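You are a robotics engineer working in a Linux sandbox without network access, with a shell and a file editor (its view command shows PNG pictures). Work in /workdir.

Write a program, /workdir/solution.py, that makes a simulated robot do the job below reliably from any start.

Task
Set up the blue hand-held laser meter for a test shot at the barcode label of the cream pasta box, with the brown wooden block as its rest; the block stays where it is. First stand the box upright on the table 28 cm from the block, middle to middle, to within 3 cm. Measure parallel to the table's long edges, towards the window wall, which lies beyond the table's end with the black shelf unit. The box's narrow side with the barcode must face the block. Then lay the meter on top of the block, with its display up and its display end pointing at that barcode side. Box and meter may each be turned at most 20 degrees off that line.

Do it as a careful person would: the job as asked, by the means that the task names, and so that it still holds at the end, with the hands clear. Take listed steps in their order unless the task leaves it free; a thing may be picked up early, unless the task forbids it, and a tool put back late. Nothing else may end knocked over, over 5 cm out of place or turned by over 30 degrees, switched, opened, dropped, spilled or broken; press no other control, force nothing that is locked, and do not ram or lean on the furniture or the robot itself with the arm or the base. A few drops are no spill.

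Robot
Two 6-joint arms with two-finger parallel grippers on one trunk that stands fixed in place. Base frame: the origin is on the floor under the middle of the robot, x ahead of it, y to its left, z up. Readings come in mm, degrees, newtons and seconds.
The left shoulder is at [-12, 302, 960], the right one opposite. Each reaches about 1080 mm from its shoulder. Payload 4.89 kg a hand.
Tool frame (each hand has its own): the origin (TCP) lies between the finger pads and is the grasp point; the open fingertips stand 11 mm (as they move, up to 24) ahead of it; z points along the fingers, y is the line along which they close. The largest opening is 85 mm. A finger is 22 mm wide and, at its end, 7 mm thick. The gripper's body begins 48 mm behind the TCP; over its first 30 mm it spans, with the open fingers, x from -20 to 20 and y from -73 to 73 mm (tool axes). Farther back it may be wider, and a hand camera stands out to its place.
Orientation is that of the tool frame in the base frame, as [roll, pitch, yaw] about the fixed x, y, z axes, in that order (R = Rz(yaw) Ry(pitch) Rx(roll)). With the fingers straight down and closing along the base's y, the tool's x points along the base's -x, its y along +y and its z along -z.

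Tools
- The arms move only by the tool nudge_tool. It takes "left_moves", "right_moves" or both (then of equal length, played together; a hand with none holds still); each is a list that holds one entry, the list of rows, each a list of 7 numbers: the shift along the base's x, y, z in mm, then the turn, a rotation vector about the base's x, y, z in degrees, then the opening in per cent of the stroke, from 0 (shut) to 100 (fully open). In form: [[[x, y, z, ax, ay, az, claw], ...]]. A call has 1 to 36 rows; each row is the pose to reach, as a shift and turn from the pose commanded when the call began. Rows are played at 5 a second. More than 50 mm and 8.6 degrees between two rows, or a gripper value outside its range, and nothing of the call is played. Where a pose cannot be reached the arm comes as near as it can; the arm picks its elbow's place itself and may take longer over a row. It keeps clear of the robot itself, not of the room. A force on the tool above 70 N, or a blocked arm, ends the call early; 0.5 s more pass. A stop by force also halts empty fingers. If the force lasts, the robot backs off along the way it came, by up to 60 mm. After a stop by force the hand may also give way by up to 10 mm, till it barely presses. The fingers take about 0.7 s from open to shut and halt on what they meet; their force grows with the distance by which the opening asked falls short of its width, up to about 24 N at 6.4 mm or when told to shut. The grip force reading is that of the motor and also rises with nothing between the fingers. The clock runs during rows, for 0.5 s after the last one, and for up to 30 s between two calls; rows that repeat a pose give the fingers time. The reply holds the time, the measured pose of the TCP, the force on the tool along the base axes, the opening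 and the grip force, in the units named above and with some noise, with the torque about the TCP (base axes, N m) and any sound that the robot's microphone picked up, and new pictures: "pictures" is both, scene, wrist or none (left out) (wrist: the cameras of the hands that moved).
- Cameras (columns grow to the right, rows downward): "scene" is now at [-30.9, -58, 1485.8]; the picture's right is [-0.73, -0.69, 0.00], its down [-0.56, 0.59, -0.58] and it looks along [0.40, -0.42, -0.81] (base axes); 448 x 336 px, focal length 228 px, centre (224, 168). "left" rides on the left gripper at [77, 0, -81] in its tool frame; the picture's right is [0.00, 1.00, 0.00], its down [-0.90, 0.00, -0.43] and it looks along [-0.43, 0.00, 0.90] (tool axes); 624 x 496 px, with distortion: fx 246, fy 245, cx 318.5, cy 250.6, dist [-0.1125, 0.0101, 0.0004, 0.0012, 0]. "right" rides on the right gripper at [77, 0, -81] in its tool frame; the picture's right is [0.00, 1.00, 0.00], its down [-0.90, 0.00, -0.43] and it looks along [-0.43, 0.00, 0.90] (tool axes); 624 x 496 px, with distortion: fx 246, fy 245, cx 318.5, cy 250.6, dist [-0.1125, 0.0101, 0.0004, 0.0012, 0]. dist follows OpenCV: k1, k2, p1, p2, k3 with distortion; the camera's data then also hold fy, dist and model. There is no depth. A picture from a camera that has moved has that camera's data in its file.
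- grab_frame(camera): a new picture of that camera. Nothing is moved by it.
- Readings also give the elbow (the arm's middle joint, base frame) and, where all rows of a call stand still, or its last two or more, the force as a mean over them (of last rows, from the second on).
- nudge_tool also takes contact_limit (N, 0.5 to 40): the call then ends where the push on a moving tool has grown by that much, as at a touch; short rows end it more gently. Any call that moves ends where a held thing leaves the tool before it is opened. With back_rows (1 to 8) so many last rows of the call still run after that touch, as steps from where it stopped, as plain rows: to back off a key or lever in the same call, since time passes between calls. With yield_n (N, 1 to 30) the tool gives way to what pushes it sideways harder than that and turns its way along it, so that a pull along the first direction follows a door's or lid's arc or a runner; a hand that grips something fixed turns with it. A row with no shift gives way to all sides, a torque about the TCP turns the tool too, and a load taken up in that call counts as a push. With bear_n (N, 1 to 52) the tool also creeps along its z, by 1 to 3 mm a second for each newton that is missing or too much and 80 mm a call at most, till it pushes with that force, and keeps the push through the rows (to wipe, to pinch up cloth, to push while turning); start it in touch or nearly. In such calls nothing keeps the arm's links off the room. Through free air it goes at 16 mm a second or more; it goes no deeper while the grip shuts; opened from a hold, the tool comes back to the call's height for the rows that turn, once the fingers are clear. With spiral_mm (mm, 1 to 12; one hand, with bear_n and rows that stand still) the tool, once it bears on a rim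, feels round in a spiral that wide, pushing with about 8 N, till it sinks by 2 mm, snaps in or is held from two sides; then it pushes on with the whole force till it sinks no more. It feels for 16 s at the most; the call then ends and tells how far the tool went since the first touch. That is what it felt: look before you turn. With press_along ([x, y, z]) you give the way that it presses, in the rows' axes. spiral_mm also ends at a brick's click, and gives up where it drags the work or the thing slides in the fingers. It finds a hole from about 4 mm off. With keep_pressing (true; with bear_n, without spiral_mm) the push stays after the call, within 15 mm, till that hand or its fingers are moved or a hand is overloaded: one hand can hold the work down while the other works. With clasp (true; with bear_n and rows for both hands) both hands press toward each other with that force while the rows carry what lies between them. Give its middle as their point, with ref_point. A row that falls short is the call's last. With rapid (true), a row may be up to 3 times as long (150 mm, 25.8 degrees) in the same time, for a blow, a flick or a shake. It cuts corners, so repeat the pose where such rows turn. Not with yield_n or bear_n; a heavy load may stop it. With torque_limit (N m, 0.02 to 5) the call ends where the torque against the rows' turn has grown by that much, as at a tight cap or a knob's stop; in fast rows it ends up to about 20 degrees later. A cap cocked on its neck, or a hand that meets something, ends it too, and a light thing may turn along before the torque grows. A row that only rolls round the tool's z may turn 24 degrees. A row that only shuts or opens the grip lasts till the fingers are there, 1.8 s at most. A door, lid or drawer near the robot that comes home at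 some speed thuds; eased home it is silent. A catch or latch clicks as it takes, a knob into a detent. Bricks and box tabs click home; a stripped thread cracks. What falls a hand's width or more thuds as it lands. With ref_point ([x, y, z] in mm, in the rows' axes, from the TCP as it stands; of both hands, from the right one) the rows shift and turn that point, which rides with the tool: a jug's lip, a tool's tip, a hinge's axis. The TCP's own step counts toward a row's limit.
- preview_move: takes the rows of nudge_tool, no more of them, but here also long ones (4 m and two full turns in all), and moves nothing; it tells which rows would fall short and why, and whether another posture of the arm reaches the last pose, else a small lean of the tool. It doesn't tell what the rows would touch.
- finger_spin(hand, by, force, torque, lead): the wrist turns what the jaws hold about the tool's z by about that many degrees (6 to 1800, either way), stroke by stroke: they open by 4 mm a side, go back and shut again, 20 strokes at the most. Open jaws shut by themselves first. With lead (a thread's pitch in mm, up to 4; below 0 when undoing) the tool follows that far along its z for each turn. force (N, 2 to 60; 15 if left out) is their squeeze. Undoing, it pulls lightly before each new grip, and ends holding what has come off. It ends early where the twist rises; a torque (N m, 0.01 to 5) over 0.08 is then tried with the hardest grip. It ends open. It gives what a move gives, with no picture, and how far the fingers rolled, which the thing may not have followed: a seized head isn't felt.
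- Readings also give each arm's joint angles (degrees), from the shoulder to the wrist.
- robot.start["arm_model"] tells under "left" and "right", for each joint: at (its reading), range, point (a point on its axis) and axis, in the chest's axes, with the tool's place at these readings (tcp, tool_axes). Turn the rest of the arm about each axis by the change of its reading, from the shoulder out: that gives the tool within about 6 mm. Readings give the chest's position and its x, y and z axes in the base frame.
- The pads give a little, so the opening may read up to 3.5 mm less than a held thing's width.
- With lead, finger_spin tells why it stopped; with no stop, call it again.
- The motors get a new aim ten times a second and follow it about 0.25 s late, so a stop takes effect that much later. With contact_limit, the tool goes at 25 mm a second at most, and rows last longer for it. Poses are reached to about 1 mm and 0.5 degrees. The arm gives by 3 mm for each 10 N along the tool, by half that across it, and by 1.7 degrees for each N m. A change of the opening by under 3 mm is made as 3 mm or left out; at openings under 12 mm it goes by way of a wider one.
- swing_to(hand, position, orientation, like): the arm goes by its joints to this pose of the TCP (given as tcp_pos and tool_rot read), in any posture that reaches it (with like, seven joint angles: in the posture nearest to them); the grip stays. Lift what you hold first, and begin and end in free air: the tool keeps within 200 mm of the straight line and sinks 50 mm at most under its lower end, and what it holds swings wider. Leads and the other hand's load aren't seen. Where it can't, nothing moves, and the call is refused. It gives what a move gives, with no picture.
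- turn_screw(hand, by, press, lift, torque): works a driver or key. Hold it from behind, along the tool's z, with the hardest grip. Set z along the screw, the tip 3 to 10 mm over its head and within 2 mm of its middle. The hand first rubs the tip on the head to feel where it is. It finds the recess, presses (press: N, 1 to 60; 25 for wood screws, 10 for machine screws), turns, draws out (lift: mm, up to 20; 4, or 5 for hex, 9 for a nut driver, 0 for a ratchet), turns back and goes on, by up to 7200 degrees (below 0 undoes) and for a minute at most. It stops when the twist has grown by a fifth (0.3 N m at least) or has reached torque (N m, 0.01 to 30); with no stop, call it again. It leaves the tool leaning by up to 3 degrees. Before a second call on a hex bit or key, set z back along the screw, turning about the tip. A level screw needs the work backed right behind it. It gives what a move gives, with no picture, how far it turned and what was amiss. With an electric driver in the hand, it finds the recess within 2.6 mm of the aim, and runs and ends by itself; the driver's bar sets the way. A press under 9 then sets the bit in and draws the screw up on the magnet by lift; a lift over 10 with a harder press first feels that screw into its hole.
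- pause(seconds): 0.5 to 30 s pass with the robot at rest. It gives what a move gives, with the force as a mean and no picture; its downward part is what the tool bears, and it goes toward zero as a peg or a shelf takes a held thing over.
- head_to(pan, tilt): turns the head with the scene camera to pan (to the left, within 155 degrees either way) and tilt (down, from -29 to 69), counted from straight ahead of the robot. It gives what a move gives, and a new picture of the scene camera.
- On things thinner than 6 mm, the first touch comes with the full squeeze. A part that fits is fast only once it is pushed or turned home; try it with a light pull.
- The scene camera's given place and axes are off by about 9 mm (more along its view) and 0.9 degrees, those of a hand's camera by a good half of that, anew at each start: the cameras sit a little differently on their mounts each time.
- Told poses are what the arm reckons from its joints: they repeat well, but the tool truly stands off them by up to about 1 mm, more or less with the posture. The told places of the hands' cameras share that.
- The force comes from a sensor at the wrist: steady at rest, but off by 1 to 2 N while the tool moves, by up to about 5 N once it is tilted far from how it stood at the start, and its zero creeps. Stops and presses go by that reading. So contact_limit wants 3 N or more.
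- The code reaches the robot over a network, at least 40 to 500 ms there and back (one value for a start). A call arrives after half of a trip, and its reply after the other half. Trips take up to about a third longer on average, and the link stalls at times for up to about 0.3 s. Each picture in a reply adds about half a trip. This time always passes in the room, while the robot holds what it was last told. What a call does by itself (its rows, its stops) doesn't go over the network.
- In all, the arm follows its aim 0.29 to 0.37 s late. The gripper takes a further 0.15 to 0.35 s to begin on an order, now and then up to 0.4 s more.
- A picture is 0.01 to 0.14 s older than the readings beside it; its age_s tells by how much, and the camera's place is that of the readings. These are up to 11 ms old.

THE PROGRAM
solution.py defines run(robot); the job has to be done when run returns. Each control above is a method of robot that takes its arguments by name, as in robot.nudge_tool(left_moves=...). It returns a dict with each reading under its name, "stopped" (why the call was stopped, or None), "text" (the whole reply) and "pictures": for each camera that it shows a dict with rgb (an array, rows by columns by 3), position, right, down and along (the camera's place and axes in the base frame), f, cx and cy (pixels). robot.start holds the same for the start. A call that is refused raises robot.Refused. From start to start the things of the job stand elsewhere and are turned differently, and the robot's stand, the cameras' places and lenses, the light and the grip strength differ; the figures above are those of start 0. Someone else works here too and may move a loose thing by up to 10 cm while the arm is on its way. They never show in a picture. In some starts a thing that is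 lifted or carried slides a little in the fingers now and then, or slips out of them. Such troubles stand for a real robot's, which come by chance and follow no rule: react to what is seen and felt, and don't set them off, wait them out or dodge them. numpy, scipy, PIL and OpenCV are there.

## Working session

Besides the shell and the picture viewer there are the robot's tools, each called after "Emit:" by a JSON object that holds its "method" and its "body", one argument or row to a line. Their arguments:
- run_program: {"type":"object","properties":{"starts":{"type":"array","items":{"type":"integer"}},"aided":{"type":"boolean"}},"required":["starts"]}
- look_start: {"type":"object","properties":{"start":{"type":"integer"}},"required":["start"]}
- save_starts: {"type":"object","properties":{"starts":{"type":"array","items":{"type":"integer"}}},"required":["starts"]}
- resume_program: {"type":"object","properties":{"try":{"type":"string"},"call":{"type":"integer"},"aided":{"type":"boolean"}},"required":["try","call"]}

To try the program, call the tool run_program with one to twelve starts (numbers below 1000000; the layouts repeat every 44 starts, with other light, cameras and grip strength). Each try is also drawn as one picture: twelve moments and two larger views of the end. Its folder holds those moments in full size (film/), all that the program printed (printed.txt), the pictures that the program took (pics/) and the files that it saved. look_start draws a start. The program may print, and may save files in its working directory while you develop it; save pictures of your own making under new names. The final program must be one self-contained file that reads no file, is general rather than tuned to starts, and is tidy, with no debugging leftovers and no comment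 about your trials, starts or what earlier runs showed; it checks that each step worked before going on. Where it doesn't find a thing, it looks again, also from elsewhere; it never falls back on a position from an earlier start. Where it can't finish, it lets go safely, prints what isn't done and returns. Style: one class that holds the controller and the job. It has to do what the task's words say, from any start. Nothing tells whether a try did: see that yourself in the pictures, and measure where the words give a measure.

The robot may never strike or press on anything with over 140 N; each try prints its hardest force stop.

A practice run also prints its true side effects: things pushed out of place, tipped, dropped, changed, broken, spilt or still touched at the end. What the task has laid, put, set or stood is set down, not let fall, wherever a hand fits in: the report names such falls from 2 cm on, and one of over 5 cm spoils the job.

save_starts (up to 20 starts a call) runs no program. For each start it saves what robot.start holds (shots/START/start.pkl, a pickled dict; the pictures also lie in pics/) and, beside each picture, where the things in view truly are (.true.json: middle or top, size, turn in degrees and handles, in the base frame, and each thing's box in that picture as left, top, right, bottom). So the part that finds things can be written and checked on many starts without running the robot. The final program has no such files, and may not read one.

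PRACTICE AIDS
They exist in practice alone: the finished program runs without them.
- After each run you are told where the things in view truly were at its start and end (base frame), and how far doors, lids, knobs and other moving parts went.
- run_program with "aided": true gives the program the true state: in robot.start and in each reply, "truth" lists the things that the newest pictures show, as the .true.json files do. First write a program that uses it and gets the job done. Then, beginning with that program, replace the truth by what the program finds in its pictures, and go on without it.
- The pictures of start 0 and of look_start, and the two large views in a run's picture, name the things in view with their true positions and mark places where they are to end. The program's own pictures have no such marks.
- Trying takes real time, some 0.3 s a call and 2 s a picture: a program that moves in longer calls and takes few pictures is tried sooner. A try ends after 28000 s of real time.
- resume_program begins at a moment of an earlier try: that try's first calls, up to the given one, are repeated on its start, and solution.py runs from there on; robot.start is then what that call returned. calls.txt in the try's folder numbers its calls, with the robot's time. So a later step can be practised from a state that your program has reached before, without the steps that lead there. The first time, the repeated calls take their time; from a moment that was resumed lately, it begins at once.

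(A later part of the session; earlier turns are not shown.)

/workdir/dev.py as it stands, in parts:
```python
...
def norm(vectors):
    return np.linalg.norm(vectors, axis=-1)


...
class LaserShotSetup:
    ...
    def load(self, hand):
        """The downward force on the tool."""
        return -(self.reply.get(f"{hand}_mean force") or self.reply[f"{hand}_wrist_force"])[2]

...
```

View /workdir/runs/025_start1042/film.png

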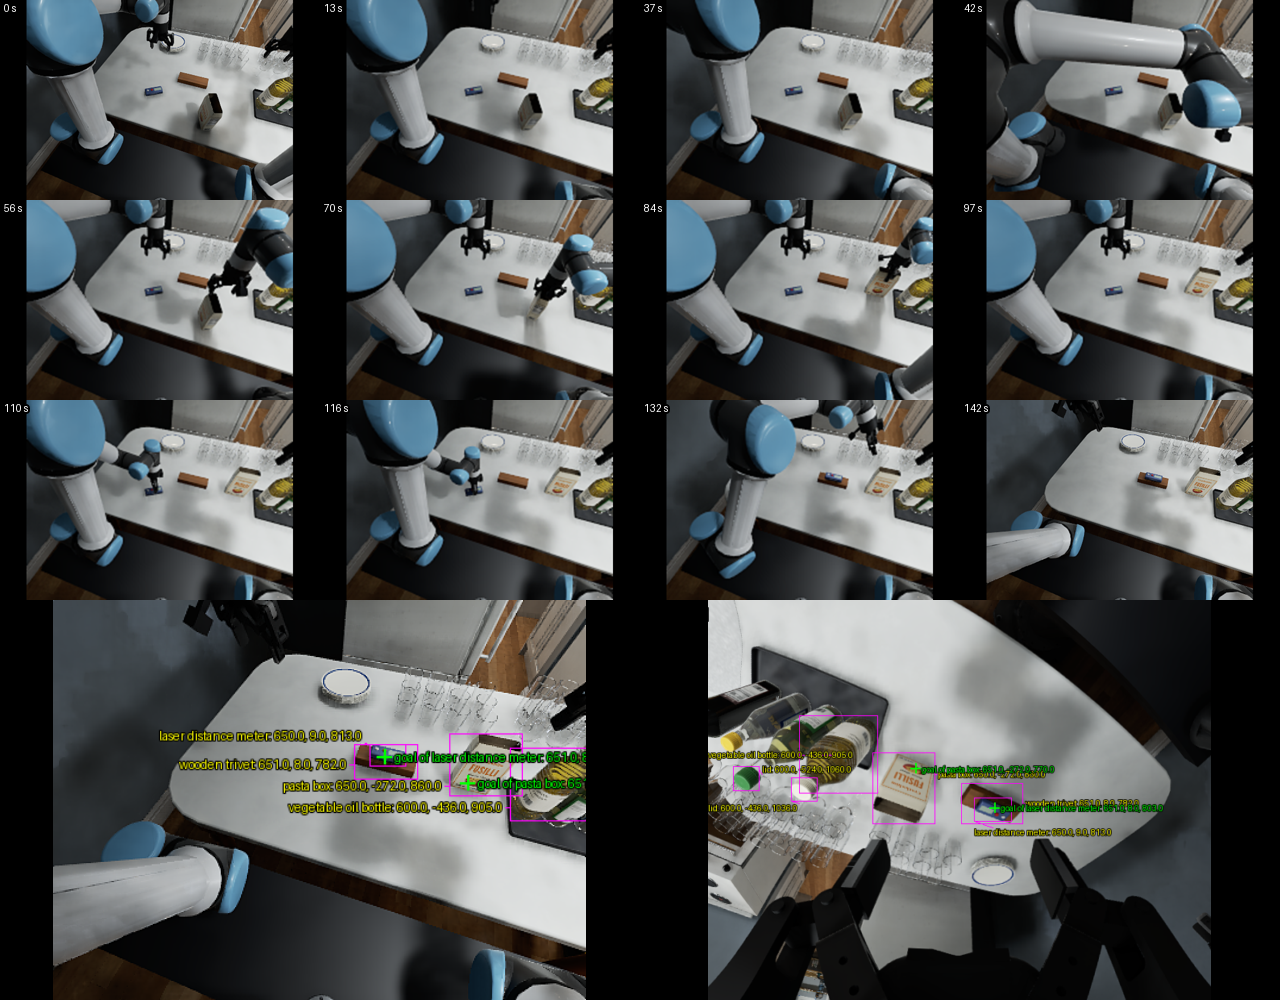

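Emit:
{"method": "run_program", "body": {
  "starts": [1048,1049,1050,1051,1052,1053,1054,1055,1056,1064,1074,1076]
}}

```text
start 1048: the program ran to its end; ended at 159 s after 68 calls; force stops 0; side effects: none; picture: runs/026_start1048/film.png
truly, at the start (base frame, mm): pasta box middle [887.0, -103.0, 860.0], turned -115.0 degrees; dining table top [1075.0, -14.0, 765.0], turned 135.0 degrees; laser distance meter middle [460.0, -49.0, 778.0], turned 51.0 degrees; wooden trivet middle [683.0, 198.0, 782.0], turned 135.0 degrees; distance meter clear button middle [436.0, -78.0, 794.0], slid to -0.0 (shut 0.0, open 3.0); distance meter measure button middle [453.0, -58.0, 794.0], slid to -0.0 (shut 0.0, open 3.0); blue-rimmed plate middle [963.0, 467.0, 805.0], turned 133.0 degrees; blue-rimmed plate middle [962.0, 466.0, 799.0], turned 135.0 degrees; blue-rimmed plate middle [962.0, 467.0, 792.0], turned 135.0 degrees; blue-rimmed plate middle [965.0, 468.0, 786.0], turned 135.0 degrees; blue-rimmed plate middle [965.0, 468.0, 780.0], turned 134.0 degrees; blue-rimmed plate middle [965.0, 468.0, 773.0], turned 135.0 degrees
truly, at the end (base frame, mm): pasta box middle [879.0, 2.0, 860.0], turned 135.0 degrees; dining table top [1075.0, -14.0, 765.0], turned 135.0 degrees; laser distance meter middle [681.0, 198.0, 813.0], turned -45.0 degrees; wooden trivet middle [683.0, 198.0, 782.0], turned 135.0 degrees
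truly, parts that move: distance meter clear button slides from 0 (shut) to 3 (open) mm: -0 at the start, -0 to -0 on the way, -0 at the end; distance meter measure button slides from 0 (shut) to 3 (open) mm: -0 at the start, -0 to -0 on the way, -0 at the end
Done: the box stands in line with the block, and the meter lies on the block, aimed at the barcode.

start 1049: the program ran to its end; ended at 197 s after 88 calls; force stops 0; side effects: none; picture: runs/026_start1049/film.png
truly, at the start (base frame, mm): pasta box middle [390.0, -497.0, 860.0], turned -160.0 degrees; dining table top [750.0, -720.0, 765.0], turned 90.0 degrees; laser distance meter middle [401.0, -191.0, 778.0], turned -84.0 degrees; wooden trivet middle [600.0, -115.0, 782.0], turned 90.0 degrees; distance meter clear button middle [397.0, -153.0, 794.0], slid to -0.0 (shut 0.0, open 3.0); distance meter measure button middle [400.0, -179.0, 794.0], slid to -0.0 (shut 0.0, open 3.0); lid middle [600.0, -986.0, 1036.0], turned 101.0 degrees; vegetable oil bottle middle [600.0, -986.0, 905.0], turned 101.0 degrees; elderflower bottle middle [600.0, -1074.0, 918.0], turned 109.0 degrees
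truly, at the end (base frame, mm): pasta box middle [600.0, -393.0, 860.0], turned 90.0 degrees; dining table top [750.0, -720.0, 765.0], turned 90.0 degrees; laser distance meter middle [599.0, -111.0, 813.0], turned -90.0 degrees; wooden trivet middle [600.0, -115.0, 782.0], turned 90.0 degrees
truly, parts that move: distance meter clear button slides from 0 (shut) to 3 (open) mm: -0 at the start, -0 to -0 on the way, -0 at the end; distance meter measure button slides from 0 (shut) to 3 (open) mm: -0 at the start, -0 to -0 on the way, -0 at the end
Done: the box stands in line with the block, and the meter lies on the block, aimed at the barcode.

start 1050: the program ran to its end; ended at 285 s after 146 calls; force stops 0; side effects: none; picture: runs/026_start1050/film.png
truly, at the start (base frame, mm): pasta box middle [668.0, -36.0, 860.0], turned -115.0 degrees; dining table top [1075.0, -14.0, 765.0], turned 135.0 degrees; laser distance meter middle [470.0, 6.0, 778.0], turned -171.0 degrees; wooden trivet middle [602.0, 395.0, 782.0], turned 135.0 degrees; distance meter clear button middle [508.0, 12.0, 794.0], slid to -0.0 (shut 0.0, open 3.0); distance meter measure button middle [482.0, 8.0, 794.0], slid to -0.0 (shut 0.0, open 3.0)
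truly, at the end (base frame, mm): pasta box middle [798.0, 197.0, 860.0], turned 135.0 degrees; dining table top [1075.0, -14.0, 765.0], turned 135.0 degrees; laser distance meter middle [600.0, 394.0, 813.0], turned -45.0 degrees; wooden trivet middle [602.0, 395.0, 782.0], turned 135.0 degrees; distance meter clear button middle [573.0, 421.0, 829.0], slid to -0.0 (shut 0.0, open 3.0)
truly, parts that move: distance meter clear button slides from 0 (shut) to 3 (open) mm: -0 at the start, -0 to -0 on the way, -0 at the end; distance meter measure button slides from 0 (shut) to 3 (open) mm: -0 at the start, -0 to -0 on the way, -0 at the end
Done: the box stands in line with the block, and the meter lies on the block, aimed at the barcode.

start 1051: the program ran to its end; ended at 161 s after 65 calls; force stops 0; side effects: none; picture: runs/026_start1051/film.png
truly, at the start (base frame, mm): pasta box middle [566.0, -22.0, 860.0], turned -115.0 degrees; dining table top [1075.0, -14.0, 765.0], turned 135.0 degrees; laser distance meter middle [435.0, 395.0, 778.0], turned -5.0 degrees; wooden trivet middle [613.0, 149.0, 782.0], turned 135.0 degrees; distance meter measure button middle [423.0, 396.0, 794.0], slid to -0.0 (shut 0.0, open 3.0); distance meter clear button middle [397.0, 398.0, 794.0], slid to -0.0 (shut 0.0, open 3.0)
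truly, at the end (base frame, mm): pasta box middle [810.0, -49.0, 860.0], turned 135.0 degrees; dining table top [1075.0, -14.0, 765.0], turned 135.0 degrees; laser distance meter middle [611.0, 150.0, 813.0], turned -45.0 degrees; wooden trivet middle [613.0, 149.0, 782.0], turned 135.0 degrees
truly, parts that move: distance meter measure button slides from 0 (shut) to 3 (open) mm: -0 at the start, -0 to -0 on the way, -0 at the end; distance meter clear button slides from 0 (shut) to 3 (open) mm: -0 at the start, -0 to -0 on the way, -0 at the end
Done: the box stands in line with the block, and the meter lies on the block, aimed at the barcode.

start 1052: the program ran to its end; ended at 227 s after 113 calls; force stops 0; side effects: none; picture: runs/026_start1052/film.png
truly, at the start (base frame, mm): pasta box middle [724.0, -238.0, 860.0], turned -115.0 degrees; dining table top [1075.0, -14.0, 765.0], turned 135.0 degrees; laser distance meter middle [389.0, 192.0, 778.0], turned 172.0 degrees; wooden trivet middle [665.0, 152.0, 782.0], turned 135.0 degrees; distance meter clear button middle [427.0, 187.0, 794.0], slid to -0.0 (shut 0.0, open 3.0); distance meter measure button middle [401.0, 191.0, 794.0], slid to -0.0 (shut 0.0, open 3.0)
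truly, at the end (base frame, mm): pasta box middle [863.0, -47.0, 860.0], turned 135.0 degrees; dining table top [1075.0, -14.0, 765.0], turned 135.0 degrees; laser distance meter middle [665.0, 152.0, 813.0], turned -45.0 degrees; wooden trivet middle [665.0, 152.0, 782.0], turned 135.0 degrees
truly, parts that move: distance meter clear button slides from 0 (shut) to 3 (open) mm: -0 at the start, -0 to -0 on the way, -0 at the end; distance meter measure button slides from 0 (shut) to 3 (open) mm: -0 at the start, -0 to -0 on the way, -0 at the end
Done: the box stands in line with the block, and the meter lies on the block, aimed at the barcode.

start 1053: the program ran to its end; ended at 212 s after 100 calls; force stops 0; side effects: none; picture: runs/026_start1053/film.png
truly, at the start (base frame, mm): pasta box middle [647.0, -88.0, 860.0], turned -115.0 degrees; dining table top [1075.0, -14.0, 765.0], turned 135.0 degrees; laser distance meter middle [387.0, 134.0, 778.0], turned -48.0 degrees; wooden trivet middle [750.0, 158.0, 782.0], turned 135.0 degrees; distance meter measure button middle [379.0, 143.0, 794.0], slid to -0.0 (shut 0.0, open 3.0); distance meter clear button middle [361.0, 162.0, 794.0], slid to -0.0 (shut 0.0, open 3.0)
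truly, at the end (base frame, mm): pasta box middle [945.0, -36.0, 860.0], turned 135.0 degrees; dining table top [1075.0, -14.0, 765.0], turned 135.0 degrees; laser distance meter middle [751.0, 157.0, 813.0], turned -45.0 degrees; wooden trivet middle [750.0, 158.0, 782.0], turned 135.0 degrees
truly, parts that move: distance meter measure button slides from 0 (shut) to 3 (open) mm: -0 at the start, -0 to -0 on the way, -0 at the end; distance meter clear button slides from 0 (shut) to 3 (open) mm: -0 at the start, -0 to -0 on the way, -0 at the end
Done: the box stands in line with the block, and the meter lies on the block, aimed at the barcode.

start 1054: the program ran to its end; ended at 153 s after 65 calls; force stops 0; side effects: none; picture: runs/026_start1054/film.png
truly, at the start (base frame, mm): pasta box middle [614.0, -113.0, 860.0], turned -115.0 degrees; dining table top [1075.0, -14.0, 765.0], turned 135.0 degrees; laser distance meter middle [494.0, 116.0, 778.0], turned -172.0 degrees; wooden trivet middle [754.0, 281.0, 782.0], turned 135.0 degrees; distance meter clear button middle [531.0, 121.0, 794.0], slid to -0.0 (shut 0.0, open 3.0); distance meter measure button middle [505.0, 118.0, 794.0], slid to -0.0 (shut 0.0, open 3.0); blue-rimmed plate middle [963.0, 467.0, 805.0], turned 133.0 degrees; blue-rimmed plate middle [962.0, 466.0, 799.0], turned 135.0 degrees; blue-rimmed plate middle [962.0, 467.0, 792.0], turned 135.0 degrees
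truly, at the end (base frame, mm): pasta box middle [953.0, 85.0, 860.0], turned 135.0 degrees; dining table top [1075.0, -14.0, 765.0], turned 135.0 degrees; laser distance meter middle [753.0, 282.0, 813.0], turned -44.0 degrees; wooden trivet middle [754.0, 281.0, 782.0], turned 135.0 degrees
truly, parts that move: distance meter clear button slides from 0 (shut) to 3 (open) mm: -0 at the start, -0 to -0 on the way, -0 at the end; distance meter measure button slides from 0 (shut) to 3 (open) mm: -0 at the start, -0 to -0 on the way, -0 at the end
Done: the box stands in line with the block, and the meter lies on the block, aimed at the barcode.

start 1055: the program ran to its end; ended at 316 s after 151 calls; force stops 0; side effects: none; picture: runs/026_start1055/film.png
truly, at the start (base frame, mm): pasta box middle [591.0, -96.0, 860.0], turned -115.0 degrees; dining table top [1075.0, -14.0, 765.0], turned 135.0 degrees; laser distance meter middle [518.0, 13.0, 778.0], turned -117.0 degrees; wooden trivet middle [536.0, 231.0, 782.0], turned 135.0 degrees; distance meter clear button middle [535.0, 46.0, 794.0], slid to -0.0 (shut 0.0, open 3.0); distance meter measure button middle [523.0, 23.0, 794.0], slid to -0.0 (shut 0.0, open 3.0)
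truly, at the end (base frame, mm): pasta box middle [730.0, 29.0, 860.0], turned 137.0 degrees; dining table top [1075.0, -14.0, 765.0], turned 135.0 degrees; laser distance meter middle [535.0, 231.0, 813.0], turned -46.0 degrees; wooden trivet middle [536.0, 231.0, 782.0], turned 135.0 degrees; distance meter clear button middle [508.0, 259.0, 829.0], slid to -0.0 (shut 0.0, open 3.0); distance meter measure button middle [526.0, 240.0, 829.0], slid to -0.0 (shut 0.0, open 3.0)
truly, parts that move: distance meter clear button slides from 0 (shut) to 3 (open) mm: -0 at the start, -0 to -0 on the way, -0 at the end; distance meter measure button slides from 0 (shut) to 3 (open) mm: -0 at the start, -0 to -0 on the way, -0 at the end
Done: the box stands in line with the block, and the meter lies on the block, aimed at the barcode.

start 1056: the program ran to its end; ended at 151 s after 64 calls; force stops 0; side effects: none; picture: runs/026_start1056/film.png
truly, at the start (base frame, mm): pasta box middle [306.0, -889.0, 860.0], turned -160.0 degrees; dining table top [750.0, -720.0, 765.0], turned 90.0 degrees; laser distance meter middle [398.0, -575.0, 778.0], turned -82.0 degrees; wooden trivet middle [603.0, -292.0, 782.0], turned 90.0 degrees; distance meter clear button middle [393.0, -537.0, 794.0], slid to -0.0 (shut 0.0, open 3.0)
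truly, at the end (base frame, mm): pasta box middle [601.0, -570.0, 860.0], turned 90.0 degrees; laser distance meter middle [603.0, -292.0, 813.0], turned -90.0 degrees; wooden trivet middle [603.0, -292.0, 782.0], turned 90.0 degrees
truly, parts that move: distance meter clear button slides from 0 (shut) to 3 (open) mm: -0 at the start, -0 to -0 on the way, -0 at the end; distance meter measure button slides from 0 (shut) to 3 (open) mm: -0 at the start, -0 to -0 on the way, -0 at the end
Done: the box stands in line with the block, and the meter lies on the block, aimed at the barcode.

start 1064: the program ran to its end; ended at 159 s after 67 calls; force stops 0; side effects: none; picture: runs/026_start1064/film.png
truly, at the start (base frame, mm): pasta box middle [721.0, -211.0, 860.0], turned -115.0 degrees; dining table top [1075.0, -14.0, 765.0], turned 135.0 degrees; laser distance meter middle [332.0, 81.0, 778.0], turned -171.0 degrees; wooden trivet middle [856.0, 33.0, 782.0], turned 135.0 degrees; distance meter clear button middle [369.0, 87.0, 794.0], slid to -0.0 (shut 0.0, open 3.0); distance meter measure button middle [343.0, 83.0, 794.0], slid to -0.0 (shut 0.0, open 3.0)
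truly, at the end (base frame, mm): pasta box middle [1054.0, -167.0, 860.0], turned 145.0 degrees; dining table top [1075.0, -14.0, 765.0], turned 135.0 degrees; laser distance meter middle [856.0, 33.0, 813.0], turned -48.0 degrees; wooden trivet middle [856.0, 33.0, 782.0], turned 135.0 degrees
truly, parts that move: distance meter clear button slides from 0 (shut) to 3 (open) mm: -0 at the start, -0 to -0 on the way, -0 at the end; distance meter measure button slides from 0 (shut) to 3 (open) mm: -0 at the start, -0 to -0 on the way, -0 at the end
Done: the box stands in line with the block, and the meter lies on the block, aimed at the barcode.

start 1074: the program ran to its end; ended at 149 s after 63 calls; force stops 0; side effects: none; picture: runs/026_start1074/film.png
truly, at the start (base frame, mm): pasta box middle [456.0, 74.0, 860.0], turned -115.0 degrees; dining table top [1075.0, -14.0, 765.0], turned 135.0 degrees; laser distance meter middle [397.0, 334.0, 778.0], turned -49.0 degrees; wooden trivet middle [444.0, 412.0, 782.0], turned 135.0 degrees; distance meter clear button middle [373.0, 362.0, 794.0], slid to -0.0 (shut 0.0, open 3.0); distance meter measure button middle [390.0, 343.0, 794.0], slid to -0.0 (shut 0.0, open 3.0)
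truly, at the end (base frame, mm): pasta box middle [645.0, 212.0, 860.0], turned 135.0 degrees; dining table top [1075.0, -14.0, 765.0], turned 135.0 degrees; laser distance meter middle [444.0, 411.0, 813.0], turned -44.0 degrees; wooden trivet middle [444.0, 412.0, 782.0], turned 135.0 degrees; distance meter measure button middle [435.0, 420.0, 829.0], slid to -0.0 (shut 0.0, open 3.0); distance meter clear button middle [416.0, 438.0, 829.0], slid to -0.0 (shut 0.0, open 3.0)
truly, parts that move: distance meter clear button slides from 0 (shut) to 3 (open) mm: -0 at the start, -0 to -0 on the way, -0 at the end; distance meter measure button slides from 0 (shut) to 3 (open) mm: -0 at the start, -0 to -0 on the way, -0 at the end
Done: the box stands in line with the block, and the meter lies on the block, aimed at the barcode.

start 1076: the program ran to its end; ended at 159 s after 67 calls; force stops 0; side effects: none; picture: runs/026_start1076/film.png
truly, at the start (base frame, mm): pasta box middle [325.0, 56.0, 860.0], turned -160.0 degrees; dining table top [700.0, -420.0, 765.0], turned 90.0 degrees; laser distance meter middle [476.0, 100.0, 778.0], turned -109.0 degrees; wooden trivet middle [751.0, 162.0, 782.0], turned 90.0 degrees; distance meter measure button middle [480.0, 111.0, 794.0], slid to -0.0 (shut 0.0, open 3.0); distance meter clear button middle [488.0, 136.0, 794.0], slid to -0.0 (shut 0.0, open 3.0); tumbler middle [861.0, -260.0, 813.0], turned 91.0 degrees; tumbler middle [858.0, -356.0, 813.0], turned 92.0 degrees
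truly, at the end (base frame, mm): pasta box middle [749.0, -118.0, 860.0], turned 89.0 degrees; dining table top [700.0, -420.0, 765.0], turned 90.0 degrees; laser distance meter middle [750.0, 162.0, 813.0], turned -90.0 degrees; wooden trivet middle [751.0, 162.0, 782.0], turned 90.0 degrees
truly, parts that move: distance meter measure button slides from 0 (shut) to 3 (open) mm: -0 at the start, -0 to -0 on the way, -0 at the end; distance meter clear button slides from 0 (shut) to 3 (open) mm: -0 at the start, -0 to -0 on the way, -0 at the end
Done: the box stands in line with the block, and the meter lies on the block, aimed at the barcode.
```

```bash
cd /workdir && cmp solution.py final_v1.py && echo same && wc -l solution.py && grep -n "open(\|pickle\|truth\|imwrite" solution.py; ls runs | tail -30; d=$(ls -d runs/025_* | head -1); ls $d; ls $d/pics | head -40; head -30 $d/calls.txt; cat $d/printed.txt
```

```text
same
1161 solution.py
024_start440
024_start441
024_start442
024_start450
024_start457
024_start462
025_start1036
025_start1037
025_start1038
025_start1039
025_start1040
025_start1041
025_start1042
025_start1043
025_start1044
025_start1045
025_start1046
025_start1047
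026_start1048
026_start1049
026_start1050
026_start1051
026_start1052
026_start1053
026_start1054
026_start1055
026_start1056
026_start1064
026_start1074
026_start1076
calls.txt
film
film.png
pics
printed.txt
solution.py
000_left.json
000_left.png
000_right.json
000_right.png
000_scene.json
000_scene.png
006_left.json
006_left.png
007_right.json
007_right.png
011_left.json
011_left.png
012_right.json
012_right.png
015_left.json
015_left.png
017_right.json
017_right.png
020_right.json
020_right.png
022_left.json
022_left.png
026_left.json
026_left.png
030_left.json
030_left.png
033_left.json
033_left.png
035_left.json
035_left.png
048_left.json
048_left.png
050_left.json
050_left.png
053_left.json
053_left.png
055_left.json
055_left.png
058_left.json
058_left.png
1 1.7 s nudge_tool
2 3.4 s nudge_tool
3 6.0 s nudge_tool
4 9.3 s nudge_tool
5 9.3 s grab_frame
6 9.6 s grab_frame
7 12.8 s nudge_tool
8 15.8 s nudge_tool
9 15.9 s grab_frame
10 16.1 s grab_frame
11 23.0 s nudge_tool
12 23.1 s grab_frame
13 27.9 s nudge_tool
14 27.9 s grab_frame
15 37.4 s nudge_tool
16 37.5 s grab_frame
17 41.8 s nudge_tool
18 41.9 s grab_frame
19 45.2 s nudge_tool
20 48.7 s nudge_tool
21 48.8 s grab_frame
22 51.8 s nudge_tool
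23 55.0 s nudge_tool
24 55.1 s grab_frame
25 57.4 s nudge_tool
26 57.5 s grab_frame
27 61.6 s nudge_tool
28 61.8 s grab_frame
29 64.3 s nudge_tool
30 65.3 s nudge_tool
Done: the box stands in line with the block, and the meter lies on the block, aimed at the barcode.
```

```bash
cd /workdir && cat runs/025_start1036/pics/035_left.json; echo; for d in runs/025_* runs/026_*; do cmp -s $d/solution.py solution.py && s=same || s=DIFF; echo "$d $s $(wc -l < $d/calls.txt) | $(tr '\n' ' ' < $d/printed.txt | cut -c1-200)"; done; grep -n "def " solution.py
```

```text
{"position": [349.1, -242.1, 1007.1], "right": [-0.3367, 0.9416, 0.0009], "down": [0.8497, 0.3035, 0.4313], "along": [0.4058, 0.146, -0.9022], "f": 246.0, "cx": 318.5, "cy": 250.6, "fy": 245.0, "dist": [-0.1125, 0.0101, 0.0004, 0.0012, 0], "model": "radial", "age_s": 0.118}
runs/025_start1036 same 64 | Done: the box stands in line with the block, and the meter lies on the block, aimed at the barcode. 
runs/025_start1037 same 88 | Done: the box stands in line with the block, and the meter lies on the block, aimed at the barcode. 
runs/025_start1038 same 109 | Done: the box stands in line with the block, and the meter lies on the block, aimed at the barcode. 
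runs/025_start1039 same 99 | Done: the box stands in line with the block, and the meter lies on the block, aimed at the barcode. 
runs/025_start1040 same 66 | Done: the box stands in line with the block, and the meter lies on the block, aimed at the barcode. 
runs/025_start1041 same 77 | Done: the box stands in line with the block, and the meter lies on the block, aimed at the barcode. 
runs/025_start1042 same 65 | Done: the box stands in line with the block, and the meter lies on the block, aimed at the barcode. 
runs/025_start1043 same 64 | Done: the box stands in line with the block, and the meter lies on the block, aimed at the barcode. 
runs/025_start1044 same 89 | Done: the box stands in line with the block, and the meter lies on the block, aimed at the barcode. 
runs/025_start1045 same 93 | Done: the box stands in line with the block, and the meter lies on the block, aimed at the barcode. 
runs/025_start1046 same 88 | Done: the box stands in line with the block, and the meter lies on the block, aimed at the barcode. 
runs/025_start1047 same 71 | Done: the box stands in line with the block, and the meter lies on the block, aimed at the barcode. 
runs/026_start1048 same 68 | Done: the box stands in line with the block, and the meter lies on the block, aimed at the barcode. 
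runs/026_start1049 same 88 | Done: the box stands in line with the block, and the meter lies on the block, aimed at the barcode. 
runs/026_start1050 same 146 | Done: the box stands in line with the block, and the meter lies on the block, aimed at the barcode. 
runs/026_start1051 same 65 | Done: the box stands in line with the block, and the meter lies on the block, aimed at the barcode. 
runs/026_start1052 same 113 | Done: the box stands in line with the block, and the meter lies on the block, aimed at the barcode. 
runs/026_start1053 same 100 | Done: the box stands in line with the block, and the meter lies on the block, aimed at the barcode. 
runs/026_start1054 same 65 | Done: the box stands in line with the block, and the meter lies on the block, aimed at the barcode. 
runs/026_start1055 same 151 | Done: the box stands in line with the block, and the meter lies on the block, aimed at the barcode. 
runs/026_start1056 same 64 | Done: the box stands in line with the block, and the meter lies on the block, aimed at the barcode. 
runs/026_start1064 same 67 | Done: the box stands in line with the block, and the meter lies on the block, aimed at the barcode. 
runs/026_start1074 same 63 | Done: the box stands in line with the block, and the meter lies on the block, aimed at the barcode. 
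runs/026_start1076 same 67 | Done: the box stands in line with the block, and the meter lies on the block, aimed at the barcode. 
80:def unit(angle):
86:def bearing(offset):
90:def wrap(angle, period=360.0):
94:def ramp(values, low, high):
99:def dot(a, b):
103:def norm(vectors):
107:def distance(place, other):
112:def near(place, other, shift, turn):
116:def shortfall(value, wanted, scale):
121:def polyline(stops, count):
126:def tool_axes(heading, lean):
134:def slope_at(z):
139:def to_base(place, points, z=TABLE_Z):
148:def to_local(place, points):
154:def outside(place, size, points, rounding=0.0):
160:def outline(size, z=0.0, per_side=5):
167:def prism(length, width, rounding, low, high):
175:def level_grid(centre, reach, step):
181:def project(view, points):
187:def sample(image, pixels):
193:def paint(image, view, points, value):
201:def seen_mean(values, axis=None):
206:def stencil_match(image, inner, ring, ring_weight):
215:    def __init__(self, robot):
232:    def read_arm(self, hand):
245:    def other(hand):
248:    def pose(self, hand):
252:    def posture(self, hand):
255:    def joints(self, hand, position, axes):
274:    def body(self, hand, joints, opening=STROKE):
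294:    def arm_gap(self, balls, hand, joints):
299:    def posture_cost(self, hand, joints, ignore=(), other_arm=True, opening=STROKE):
333:    def nudge(self, hand, steps, **options):
342:    def play(self, hand, positions, axes, step=40.0, settle=2, **options):
356:    def line(self, hand, position, axes=None, **options):
364:    def set_claw(self, hand, opening):
368:    def load(self, hand):
372:    def route(self, hand, goal):
374:        def raised(joints, rise):
389:    def travel(self, hand, goal):
395:    def lookout(self, hand, swing, reach=380.0, height=1230.0, heading=None, lean=15.0):
402:    def make_way(self, hand, postures):
415:    def grips(name):
421:    def sloped(grip, z):
431:    def grip_pose(place, grip, z, back=0.0):
439:    def stand_off(name, grip):
443:    def grip_costs(self, name, places, z):
452:    def foot_room(self, name, places, ignore=()):
459:    def carry_way(self, hand, name, grip, end, end_z):
493:    def carry_heights(self, name, way):
501:    def plan(self, name, goals, goal_costs, goal_z):
519:    def best_move(self, name, costs, ends, end_z):
533:    def box_goal(self):
538:    def meter_goal(self):
543:    def box_goals(self):
549:    def aside_goals(self):
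556:    def gap_to_box_goal(self, meter_places):
561:    def look(self, hand):
584:    def aim(self, view):
590:    def true_colours(picture, hidden):
602:    def robot_pixels(self, view):
622:    def evidence(self, name, view):
632:    def candidates(self, name, views, centre, reach, z):
638:        def layer(maps, level):
666:    def silhouette(view, shape, place, z):
682:    def edge_marks(self, view, image, sighting, place, span):
698:    def fit(self, sightings, spans, tune=False):
711:        def unpack(trial):
718:        def misses(trial):
723:        def residuals(trial):
738:    def locate(self, name, views, anywhere=False):
760:    def shows_top(self, view, name):
765:    def settle(self, name, views, guess, z, spans=(16, 8, 4, 3)):
772:    def settle_leaning(self, views, place):
784:    def plausible(self, name, views, place, z):
795:    def meter_rests(self, place, z):
806:    def button_sign(views, place, z):
808:        def redness(along):
814:    def read_side(self, view):
829:    def contrast_towards(view, heading):
837:    def map_room(self, views):
856:    def room_at(self, kind, points):
864:    def survey(self):
885:    def look_from(self, postures):
892:    def true_cameras(self, views):
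910:    def find_table(self, views):
920:    def find_window(self):
938:    def find(self, name):
949:    def inspect(self, name):
973:    def viewpoint(self, name, tried):
999:    def stays(self, name, hand):
1006:    def between_fingers(self, name, hand):
1014:    def shift(self, name, goals, goal_costs, goal_z=TABLE_Z):
1032:    def approach(self, name, move):
1037:        def pose(back):
1056:    def take(self, name, hand, grip):
1061:    def holds(self, name, hand):
1064:    def bears(self, name, hand):
1068:    def held_place(self, hand, grip):
1074:    def carry(self, name, hand, grip, way):
1089:    def put_down(self):
1099:    def withdraw(self, name, hand, grip):
1110:    def box_is_set(self):
1113:    def meter_is_set(self):
1118:    def arrange(self):
1138:    def stand_clear(self):
1148:    def run(self):
1160:def run(robot):
```

```bash
cd /workdir && cat > /tmp/infer.py <<'E'
import json,glob,sys,numpy as np,os
for d in sorted(glob.glob('runs/025_*')+glob.glob('runs/026_*')):
    rows=[]
    for f in sorted(glob.glob(d+'/pics/*.json')):
        b=os.path.basename(f)
        if 'scene' in b or 'true' in b: continue
        j=json.load(open(f))
        p=np.array(j['position']);r=np.array(j['right']);dn=np.array(j['down']);al=np.array(j['along'])
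        x=-0.90*dn-0.43*al; z=-0.43*dn+0.90*al
        x/=np.linalg.norm(x); z/=np.linalg.norm(z)
        t=p-77*x+81*z
        rows.append('%s%s:(%d,%d,%d)'%(b[:3],b[4].upper(),*t))
    print(d.split('start')[1],' '.join(rows[6:]));print()
E
python3 /tmp/infer.py
```

```text
1036 015L:(680,419,1229) 017R:(679,-420,1230) 020R:(321,-251,1093) 022L:(636,167,1033) 026L:(440,-82,1029) 030L:(422,-215,1041) 033L:(421,-215,992) 035L:(421,-216,926) 048L:(602,-130,991) 050L:(602,4,1076) 053L:(622,114,1033) 055L:(424,-98,1029) 058L:(404,-64,918) 060L:(402,-62,828) 063L:(402,-64,792) 073L:(601,145,863) 076L:(602,3,1075) 078L:(620,110,1034) 080L:(621,110,1064)

1037 015L:(680,420,1230) 018R:(680,-419,1230) 021R:(590,-385,1076) 023R:(725,-274,1034) 029L:(505,-191,1029) 031R:(463,-431,1042) 034R:(464,-431,992) 036R:(464,-430,925) 049R:(694,-502,991) 052R:(697,-503,1042) 054R:(697,-502,992) 057R:(697,-503,926) 064R:(719,-510,986) 067R:(723,-510,1041) 069R:(723,-510,992) 072R:(722,-510,927) 081R:(748,-518,992) 085R:(749,-384,1076) 087R:(768,-273,1033) 090R:(500,-212,1029) 092R:(464,-191,918) 094R:(465,-191,828) 097R:(465,-191,792) 107R:(747,-238,863) 109R:(749,-385,1075) 112R:(767,-273,1034) 114R:(767,-276,1064)

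1038 015L:(539,420,1229) 017R:(679,-419,1230) 020R:(886,-164,1076) 022R:(697,38,1034) 025L:(518,339,1029) 027R:(898,-136,1031) 030R:(910,-109,989) 032R:(928,-71,929) 039R:(915,-98,990) 041R:(886,-158,1076) 044R:(896,-139,1031) 046R:(908,-112,990) 049R:(927,-74,929) 058R:(831,-131,989) 060R:(765,-123,1075) 063R:(872,-139,1041) 065R:(879,-138,992) 068R:(891,-140,929) 077R:(869,-186,991) 079R:(780,-97,1076) 082R:(718,4,1034) 084L:(521,342,1029) 088L:(520,302,917) 090L:(517,302,828) 093L:(517,302,862) 097R:(421,290,918) 099R:(422,291,828) 102R:(422,291,792) 109R:(483,216,863) 113L:(464,250,917) 115L:(462,250,828) 117L:(463,250,791) 126L:(677,7,862) 128L:(781,-96,1076) 130L:(712,-13,1034) 132L:(712,-15,1064)

1039 015L:(540,419,1229) 017R:(679,-420,1230) 020R:(741,-404,1092) 024R:(618,169,1034) 027R:(531,107,1029) 029R:(786,-307,1042) 032R:(786,-307,992) 034R:(786,-308,926) 042R:(786,-290,991) 044R:(787,-287,1042) 047R:(787,-288,992) 049R:(787,-288,925) 062R:(799,-62,992) 066L:(702,29,1076) 068L:(635,114,1033) 070L:(533,66,1028) 073L:(498,86,918) 075L:(498,86,827) 077L:(499,86,792) 083L:(499,86,863) 086L:(497,86,918) 088L:(497,86,827) 090L:(498,86,792) 097L:(497,85,863) 100L:(496,80,918) 102L:(495,80,828) 104L:(496,80,791) 114L:(600,132,863) 117L:(702,28,1075) 119L:(634,113,1033) 121L:(635,111,1064)

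1040 015L:(541,419,1229) 017R:(678,-419,1229) 020R:(833,-57,1075) 024R:(622,172,1033) 028L:(708,381,1029) 031R:(848,-30,1030) 033R:(860,-4,989) 036R:(878,34,928) 049R:(761,-4,989) 051R:(723,33,1075) 054R:(723,33,1075) 058L:(664,137,1033) 060L:(714,361,1029) 063L:(674,362,917) 065L:(674,363,828) 068L:(674,364,792) 077L:(625,134,863) 079L:(724,33,1075) 082L:(659,114,1033) 084L:(661,114,1064)

1041 015L:(539,418,1229) 017R:(680,-418,1230) 020R:(626,-221,1076) 022L:(792,103,1033) 026R:(384,182,1029) 029R:(612,-252,1016) 031R:(628,-214,986) 034R:(669,-130,922) 048R:(901,-38,986) 053L:(895,-36,1076) 055L:(895,-37,1075) 057L:(792,24,1034) 061R:(398,168,1028) 064R:(363,149,918) 066R:(364,149,828) 070R:(364,149,863) 073R:(322,213,918) 076R:(322,213,828) 078R:(322,213,792) 088R:(795,63,863) 092L:(895,-38,1075) 095L:(793,23,1034) 097L:(774,25,1064)

1042 015L:(678,419,1230) 017R:(679,-418,1230) 022L:(281,-149,1091) 026L:(684,26,1034) 028L:(518,229,1029) 031R:(378,-111,1041) 033R:(378,-110,992) 036R:(378,-110,926) 049R:(650,-272,991) 052R:(649,-136,1076) 056L:(683,26,1033) 059L:(518,230,1029) 061L:(478,230,917) 064L:(479,230,828) 066L:(479,230,791) 075L:(648,6,862) 078L:(650,-139,1075) 080L:(669,-27,1034) 082L:(668,-28,1064)

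1043 015L:(541,419,1230) 017R:(679,-419,1229) 021L:(527,-118,1076) 025L:(737,361,1034) 027L:(316,191,1029) 030L:(577,-14,1040) 032L:(580,-7,991) 035L:(585,2,929) 049L:(908,134,991) 051L:(823,224,1075) 054L:(754,306,1033) 056L:(310,171,1029) 059L:(314,156,908) 061L:(288,182,827) 064L:(277,191,793) 074L:(707,339,861) 077L:(822,225,1076) 079L:(753,308,1033) 081L:(752,308,1063)

1044 015L:(538,419,1229) 017R:(680,-418,1230) 020R:(648,-100,1093) 024L:(535,102,1033) 027L:(317,287,1029) 029R:(605,-196,1042) 032R:(606,-194,992) 034R:(605,-194,926) 044R:(670,-165,993) 047R:(672,-165,1041) 049R:(671,-164,992) 052R:(671,-165,926) 062R:(735,-135,992) 065R:(640,-41,1076) 067R:(578,62,1034) 070L:(317,287,1029) 074R:(297,226,915) 076R:(300,246,828) 078R:(301,254,793) 086R:(338,227,863) 090R:(311,247,918) 092R:(311,246,828) 094R:(312,246,792) 103R:(539,62,863) 107L:(639,-40,1075) 109L:(572,42,1034) 112L:(572,42,1064)

1045 015L:(539,419,1229) 017R:(680,-419,1230) 020R:(702,-329,1076) 022L:(772,261,1034) 025L:(575,-43,1029) 029R:(761,-202,1041) 031R:(760,-205,992) 034R:(760,-204,926) 044R:(807,-149,992) 049L:(672,-149,1024) 051L:(708,-150,988) 054L:(767,-149,928) 066L:(902,93,988) 068L:(875,119,1076) 070L:(877,119,1075) 073L:(807,203,1034) 075L:(574,-82,1028) 078L:(539,-63,918) 080L:(538,-62,827) 082L:(537,-63,792) 091L:(636,67,862) 093L:(624,51,918) 096L:(623,50,827) 098L:(624,50,792) 108L:(774,220,863) 110L:(877,118,1076) 112L:(808,200,1033) 115L:(809,199,1064)

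1046 015L:(534,424,1228) 017R:(680,-418,1230) 020R:(669,-309,1075) 023R:(793,-41,1034) 025R:(457,133,1029) 028R:(711,-219,1038) 030R:(718,-203,992) 033R:(726,-184,932) 043R:(946,-208,991) 046R:(862,-124,1076) 049R:(781,-55,1033) 051R:(462,114,1030) 054R:(424,115,918) 056R:(423,114,828) 059R:(425,115,792) 066R:(450,114,863) 069R:(431,116,918) 071R:(431,116,828) 073R:(431,116,792) 081R:(484,115,863) 084R:(463,114,918) 086R:(461,114,828) 088R:(463,116,792) 098R:(761,-19,862) 103L:(865,-130,1073) 107R:(740,13,1034) 109R:(743,13,1064)

1047 015L:(539,419,1230) 017R:(679,-418,1230) 020R:(803,-202,1075) 022L:(742,102,1033) 025L:(538,304,1029) 027R:(816,-176,1031) 030R:(828,-150,990) 032R:(847,-111,929) 044R:(885,-76,990) 047R:(847,-38,1076) 049R:(847,-38,1076) 052R:(765,30,1034) 054L:(538,304,1029) 059L:(519,269,917) 061L:(520,271,827) 065L:(519,271,863) 067L:(571,330,917) 069L:(569,333,828) 072L:(570,332,792) 081L:(744,66,862) 083L:(847,-39,1075) 086L:(779,46,1034) 088L:(764,30,1064)

1048 015L:(539,420,1229) 017R:(680,-420,1230) 020R:(830,-224,1075) 022L:(678,239,1034) 025L:(492,-27,1029) 029R:(832,-222,1024) 031R:(847,-190,988) 034R:(873,-135,929) 046R:(813,69,988) 050L:(784,97,1076) 053L:(783,98,1075) 055L:(716,180,1033) 058L:(494,-67,1029) 062R:(459,-49,918) 064R:(460,-50,828) 067R:(462,-48,793) 077R:(681,196,863) 081L:(782,98,1076) 084L:(715,178,1034) 086L:(716,178,1064)

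1049 016L:(678,418,1230) 019R:(680,-419,1230) 022R:(517,-450,1076) 025L:(633,-95,1033) 029L:(440,-192,1029) 033R:(407,-487,1041) 036R:(401,-491,992) 038R:(389,-496,929) 048R:(522,-441,991) 051R:(517,-434,1042) 053R:(517,-434,992) 056R:(518,-434,925) 065R:(601,-394,992) 067R:(598,-256,1076) 070R:(621,-148,1033) 072R:(437,-211,1029) 076L:(398,-191,918) 079L:(399,-192,827) 081L:(398,-194,791) 088L:(399,-149,863) 091L:(398,-176,917) 093L:(398,-176,827) 095L:(399,-177,792) 105L:(598,-113,862) 108L:(598,-258,1076) 110L:(618,-148,1034) 112L:(616,-150,1064)

1050 015L:(539,419,1230) 017R:(680,-418,1229) 020R:(610,-157,1076) 022L:(579,427,1033) 025R:(489,40,1028) 029L:(668,-33,1041) 031L:(665,-36,992) 034L:(666,-35,925) 041L:(666,-34,992) 043L:(664,-35,1042) 046L:(663,-35,992) 048L:(664,-35,925) 056L:(664,-33,991) 058L:(665,-33,1042) 060L:(665,-34,992) 063L:(665,-34,926) 075L:(796,196,992) 077L:(701,291,1075) 080L:(634,375,1033) 082L:(504,-14,1029) 085L:(468,4,918) 087L:(467,5,828) 089L:(466,5,792) 097L:(484,114,862) 099L:(480,97,918) 101L:(479,97,828) 104L:(479,97,792) 111L:(489,158,863) 113L:(483,137,917) 115L:(484,136,828) 118L:(483,136,791) 125L:(507,267,862) 127L:(502,243,918) 129L:(502,243,827) 132L:(502,243,792) 139L:(541,335,863) 141L:(496,305,917) 143L:(493,303,828) 145L:(494,304,792) 152L:(600,394,863) 154L:(598,382,953) 157L:(598,381,863) 159L:(597,382,827) 167L:(599,393,898) 169L:(702,289,1075) 172L:(635,374,1033) 174L:(634,371,1064)

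1051 015L:(540,418,1229) 017R:(679,-418,1230) 021L:(506,-147,1075) 027R:(650,147,1034) 029L:(471,394,1028) 032R:(565,-20,1042) 034R:(565,-20,992) 037R:(564,-20,926) 049R:(810,-48,992) 053L:(713,45,1074) 056L:(646,128,1033) 058L:(472,393,1029) 062R:(432,394,918) 065R:(434,395,828) 067R:(435,395,792) 076R:(611,150,862) 079R:(715,47,1076) 081R:(646,129,1033) 083R:(646,128,1064)

1052 015L:(539,419,1229) 017R:(680,-419,1229) 020R:(680,-332,1093) 022L:(662,191,1034) 025L:(406,227,1029) 027R:(716,-255,1041) 029R:(720,-247,992) 032R:(725,-237,928) 042R:(789,-134,992) 044R:(780,-134,1040) 047R:(789,-133,991) 049R:(800,-132,929) 060R:(855,-38,992) 064R:(767,47,1077) 068L:(704,152,1033) 070L:(421,171,1030) 074R:(387,192,917) 077R:(389,192,828) 080R:(389,192,863) 084R:(325,229,918) 086R:(325,230,828) 088R:(324,230,792) 094R:(325,230,863) 098R:(325,229,918) 100R:(324,229,828) 102R:(324,228,792) 112R:(429,254,863) 116R:(421,252,918) 118R:(421,252,828) 120R:(421,251,792) 129R:(665,151,863) 131R:(769,47,1076) 135L:(703,151,1033) 137L:(704,151,1064)

1053 015L:(540,420,1229) 017R:(680,-420,1231) 020R:(590,-212,1076) 022L:(746,197,1033) 025L:(421,153,1029) 029L:(607,-171,1006) 032L:(614,-155,990) 034L:(632,-116,928) 049L:(891,20,990) 051L:(853,57,1075) 053L:(849,59,1075) 056L:(784,140,1034) 059L:(421,113,1028) 061L:(385,135,918) 064L:(386,134,827) 067L:(386,135,863) 070L:(431,47,918) 072L:(429,49,828) 074L:(429,48,792) 082L:(489,172,863) 085L:(784,178,1033) 087L:(530,172,1029) 090L:(457,97,917) 092L:(457,98,828) 094L:(457,97,792) 102L:(530,242,862) 104L:(499,168,918) 106L:(497,168,828) 109L:(498,168,792) 117L:(751,158,862) 120L:(848,59,1075) 122L:(784,139,1033) 124L:(786,137,1063)

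1054 015L:(539,420,1230) 017R:(679,-420,1230) 020R:(570,-207,1093) 022L:(731,316,1034) 026R:(513,149,1029) 031L:(598,-145,1039) 033L:(605,-131,991) 036L:(614,-111,932) 049L:(938,100,991) 052L:(857,181,1075) 054L:(790,262,1034) 057L:(528,97,1029) 059L:(493,117,918) 062L:(494,117,828) 064L:(494,116,792) 075L:(753,282,862) 078L:(857,182,1076) 080L:(788,263,1033) 082L:(789,263,1064)

1055 015L:(541,420,1230) 017R:(679,-420,1230) 020R:(545,-189,1093) 022L:(534,271,1034) 026R:(535,47,1029) 029R:(589,-95,1042) 031R:(589,-96,992) 034R:(589,-95,926) 041R:(606,-81,991) 044R:(606,-81,1042) 046R:(605,-81,992) 049R:(606,-81,926) 055R:(606,-80,991) 058R:(604,-81,1042) 060R:(604,-80,993) 063R:(605,-80,926) 070R:(616,-71,992) 073R:(614,-70,1042) 075R:(614,-70,992) 078R:(614,-71,926) 087R:(730,27,987) 091L:(630,120,1075) 093L:(578,231,1034) 095L:(556,12,1029) 098L:(516,13,918) 100L:(517,16,827) 103L:(517,16,863) 106L:(540,69,917) 108L:(539,71,827) 110L:(539,70,792) 117L:(527,70,862) 120L:(535,72,917) 122L:(535,74,827) 124L:(535,72,791) 130L:(534,73,863) 132L:(533,72,918) 135L:(533,74,828) 137L:(532,73,791) 143L:(532,73,862) 145L:(536,71,918) 147L:(536,72,827) 149L:(536,71,791) 158L:(475,74,863) 160L:(483,73,918) 162L:(482,73,827) 164L:(483,72,793) 174L:(535,231,862) 176L:(630,121,1075) 178L:(575,232,1033) 180L:(573,232,1064)

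1056 016L:(679,421,1230) 018R:(680,-419,1229) 021R:(431,-836,1076) 023R:(602,-332,1033) 026R:(397,-615,1029) 029R:(302,-890,1042) 031R:(306,-888,992) 034R:(306,-888,926) 049R:(603,-571,992) 051R:(600,-435,1076) 054R:(623,-326,1034) 056R:(417,-608,1029) 059R:(400,-600,915) 061R:(399,-582,829) 063R:(398,-574,792) 074R:(603,-299,862) 077R:(601,-438,1076) 079R:(622,-326,1034) 081R:(623,-325,1063)

1064 015L:(539,418,1229) 017R:(679,-419,1230) 020R:(675,-304,1093) 022L:(835,65,1033) 026R:(351,116,1029) 029R:(648,-363,1016) 031R:(665,-326,987) 034R:(704,-242,922) 048R:(947,-93,987) 050R:(919,-74,1055) 052R:(923,-75,1055) 055R:(807,30,1033) 057R:(349,115,1029) 062L:(331,80,918) 064L:(333,78,827) 066L:(333,78,791) 077L:(856,32,862) 079L:(923,-76,1055) 081L:(814,57,1032) 084L:(818,54,1062)

1074 015L:(541,420,1229) 017R:(679,-420,1230) 020R:(398,-49,1076) 022L:(425,445,1034) 025L:(399,374,1028) 029L:(456,76,1042) 031L:(457,73,991) 034L:(457,73,926) 046L:(645,212,992) 048L:(551,309,1075) 051L:(482,391,1034) 053L:(435,312,1028) 056L:(414,314,916) 058L:(402,329,827) 061L:(397,334,792) 071L:(450,406,863) 074L:(551,309,1075) 076L:(479,391,1034) 078L:(479,392,1064)

1076 015L:(679,420,1230) 017R:(680,-419,1229) 020R:(197,10,1076) 022L:(769,198,1033) 025L:(510,122,1028) 029R:(327,57,1042) 031R:(325,56,992) 034R:(325,55,926) 050R:(750,-117,991) 054L:(750,46,1054) 057L:(771,128,1034) 059L:(509,81,1029) 062L:(473,101,917) 064L:(474,102,827) 066L:(474,102,792) 077L:(749,163,863) 080L:(750,47,1055) 082L:(770,129,1033) 084L:(768,128,1064)
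```

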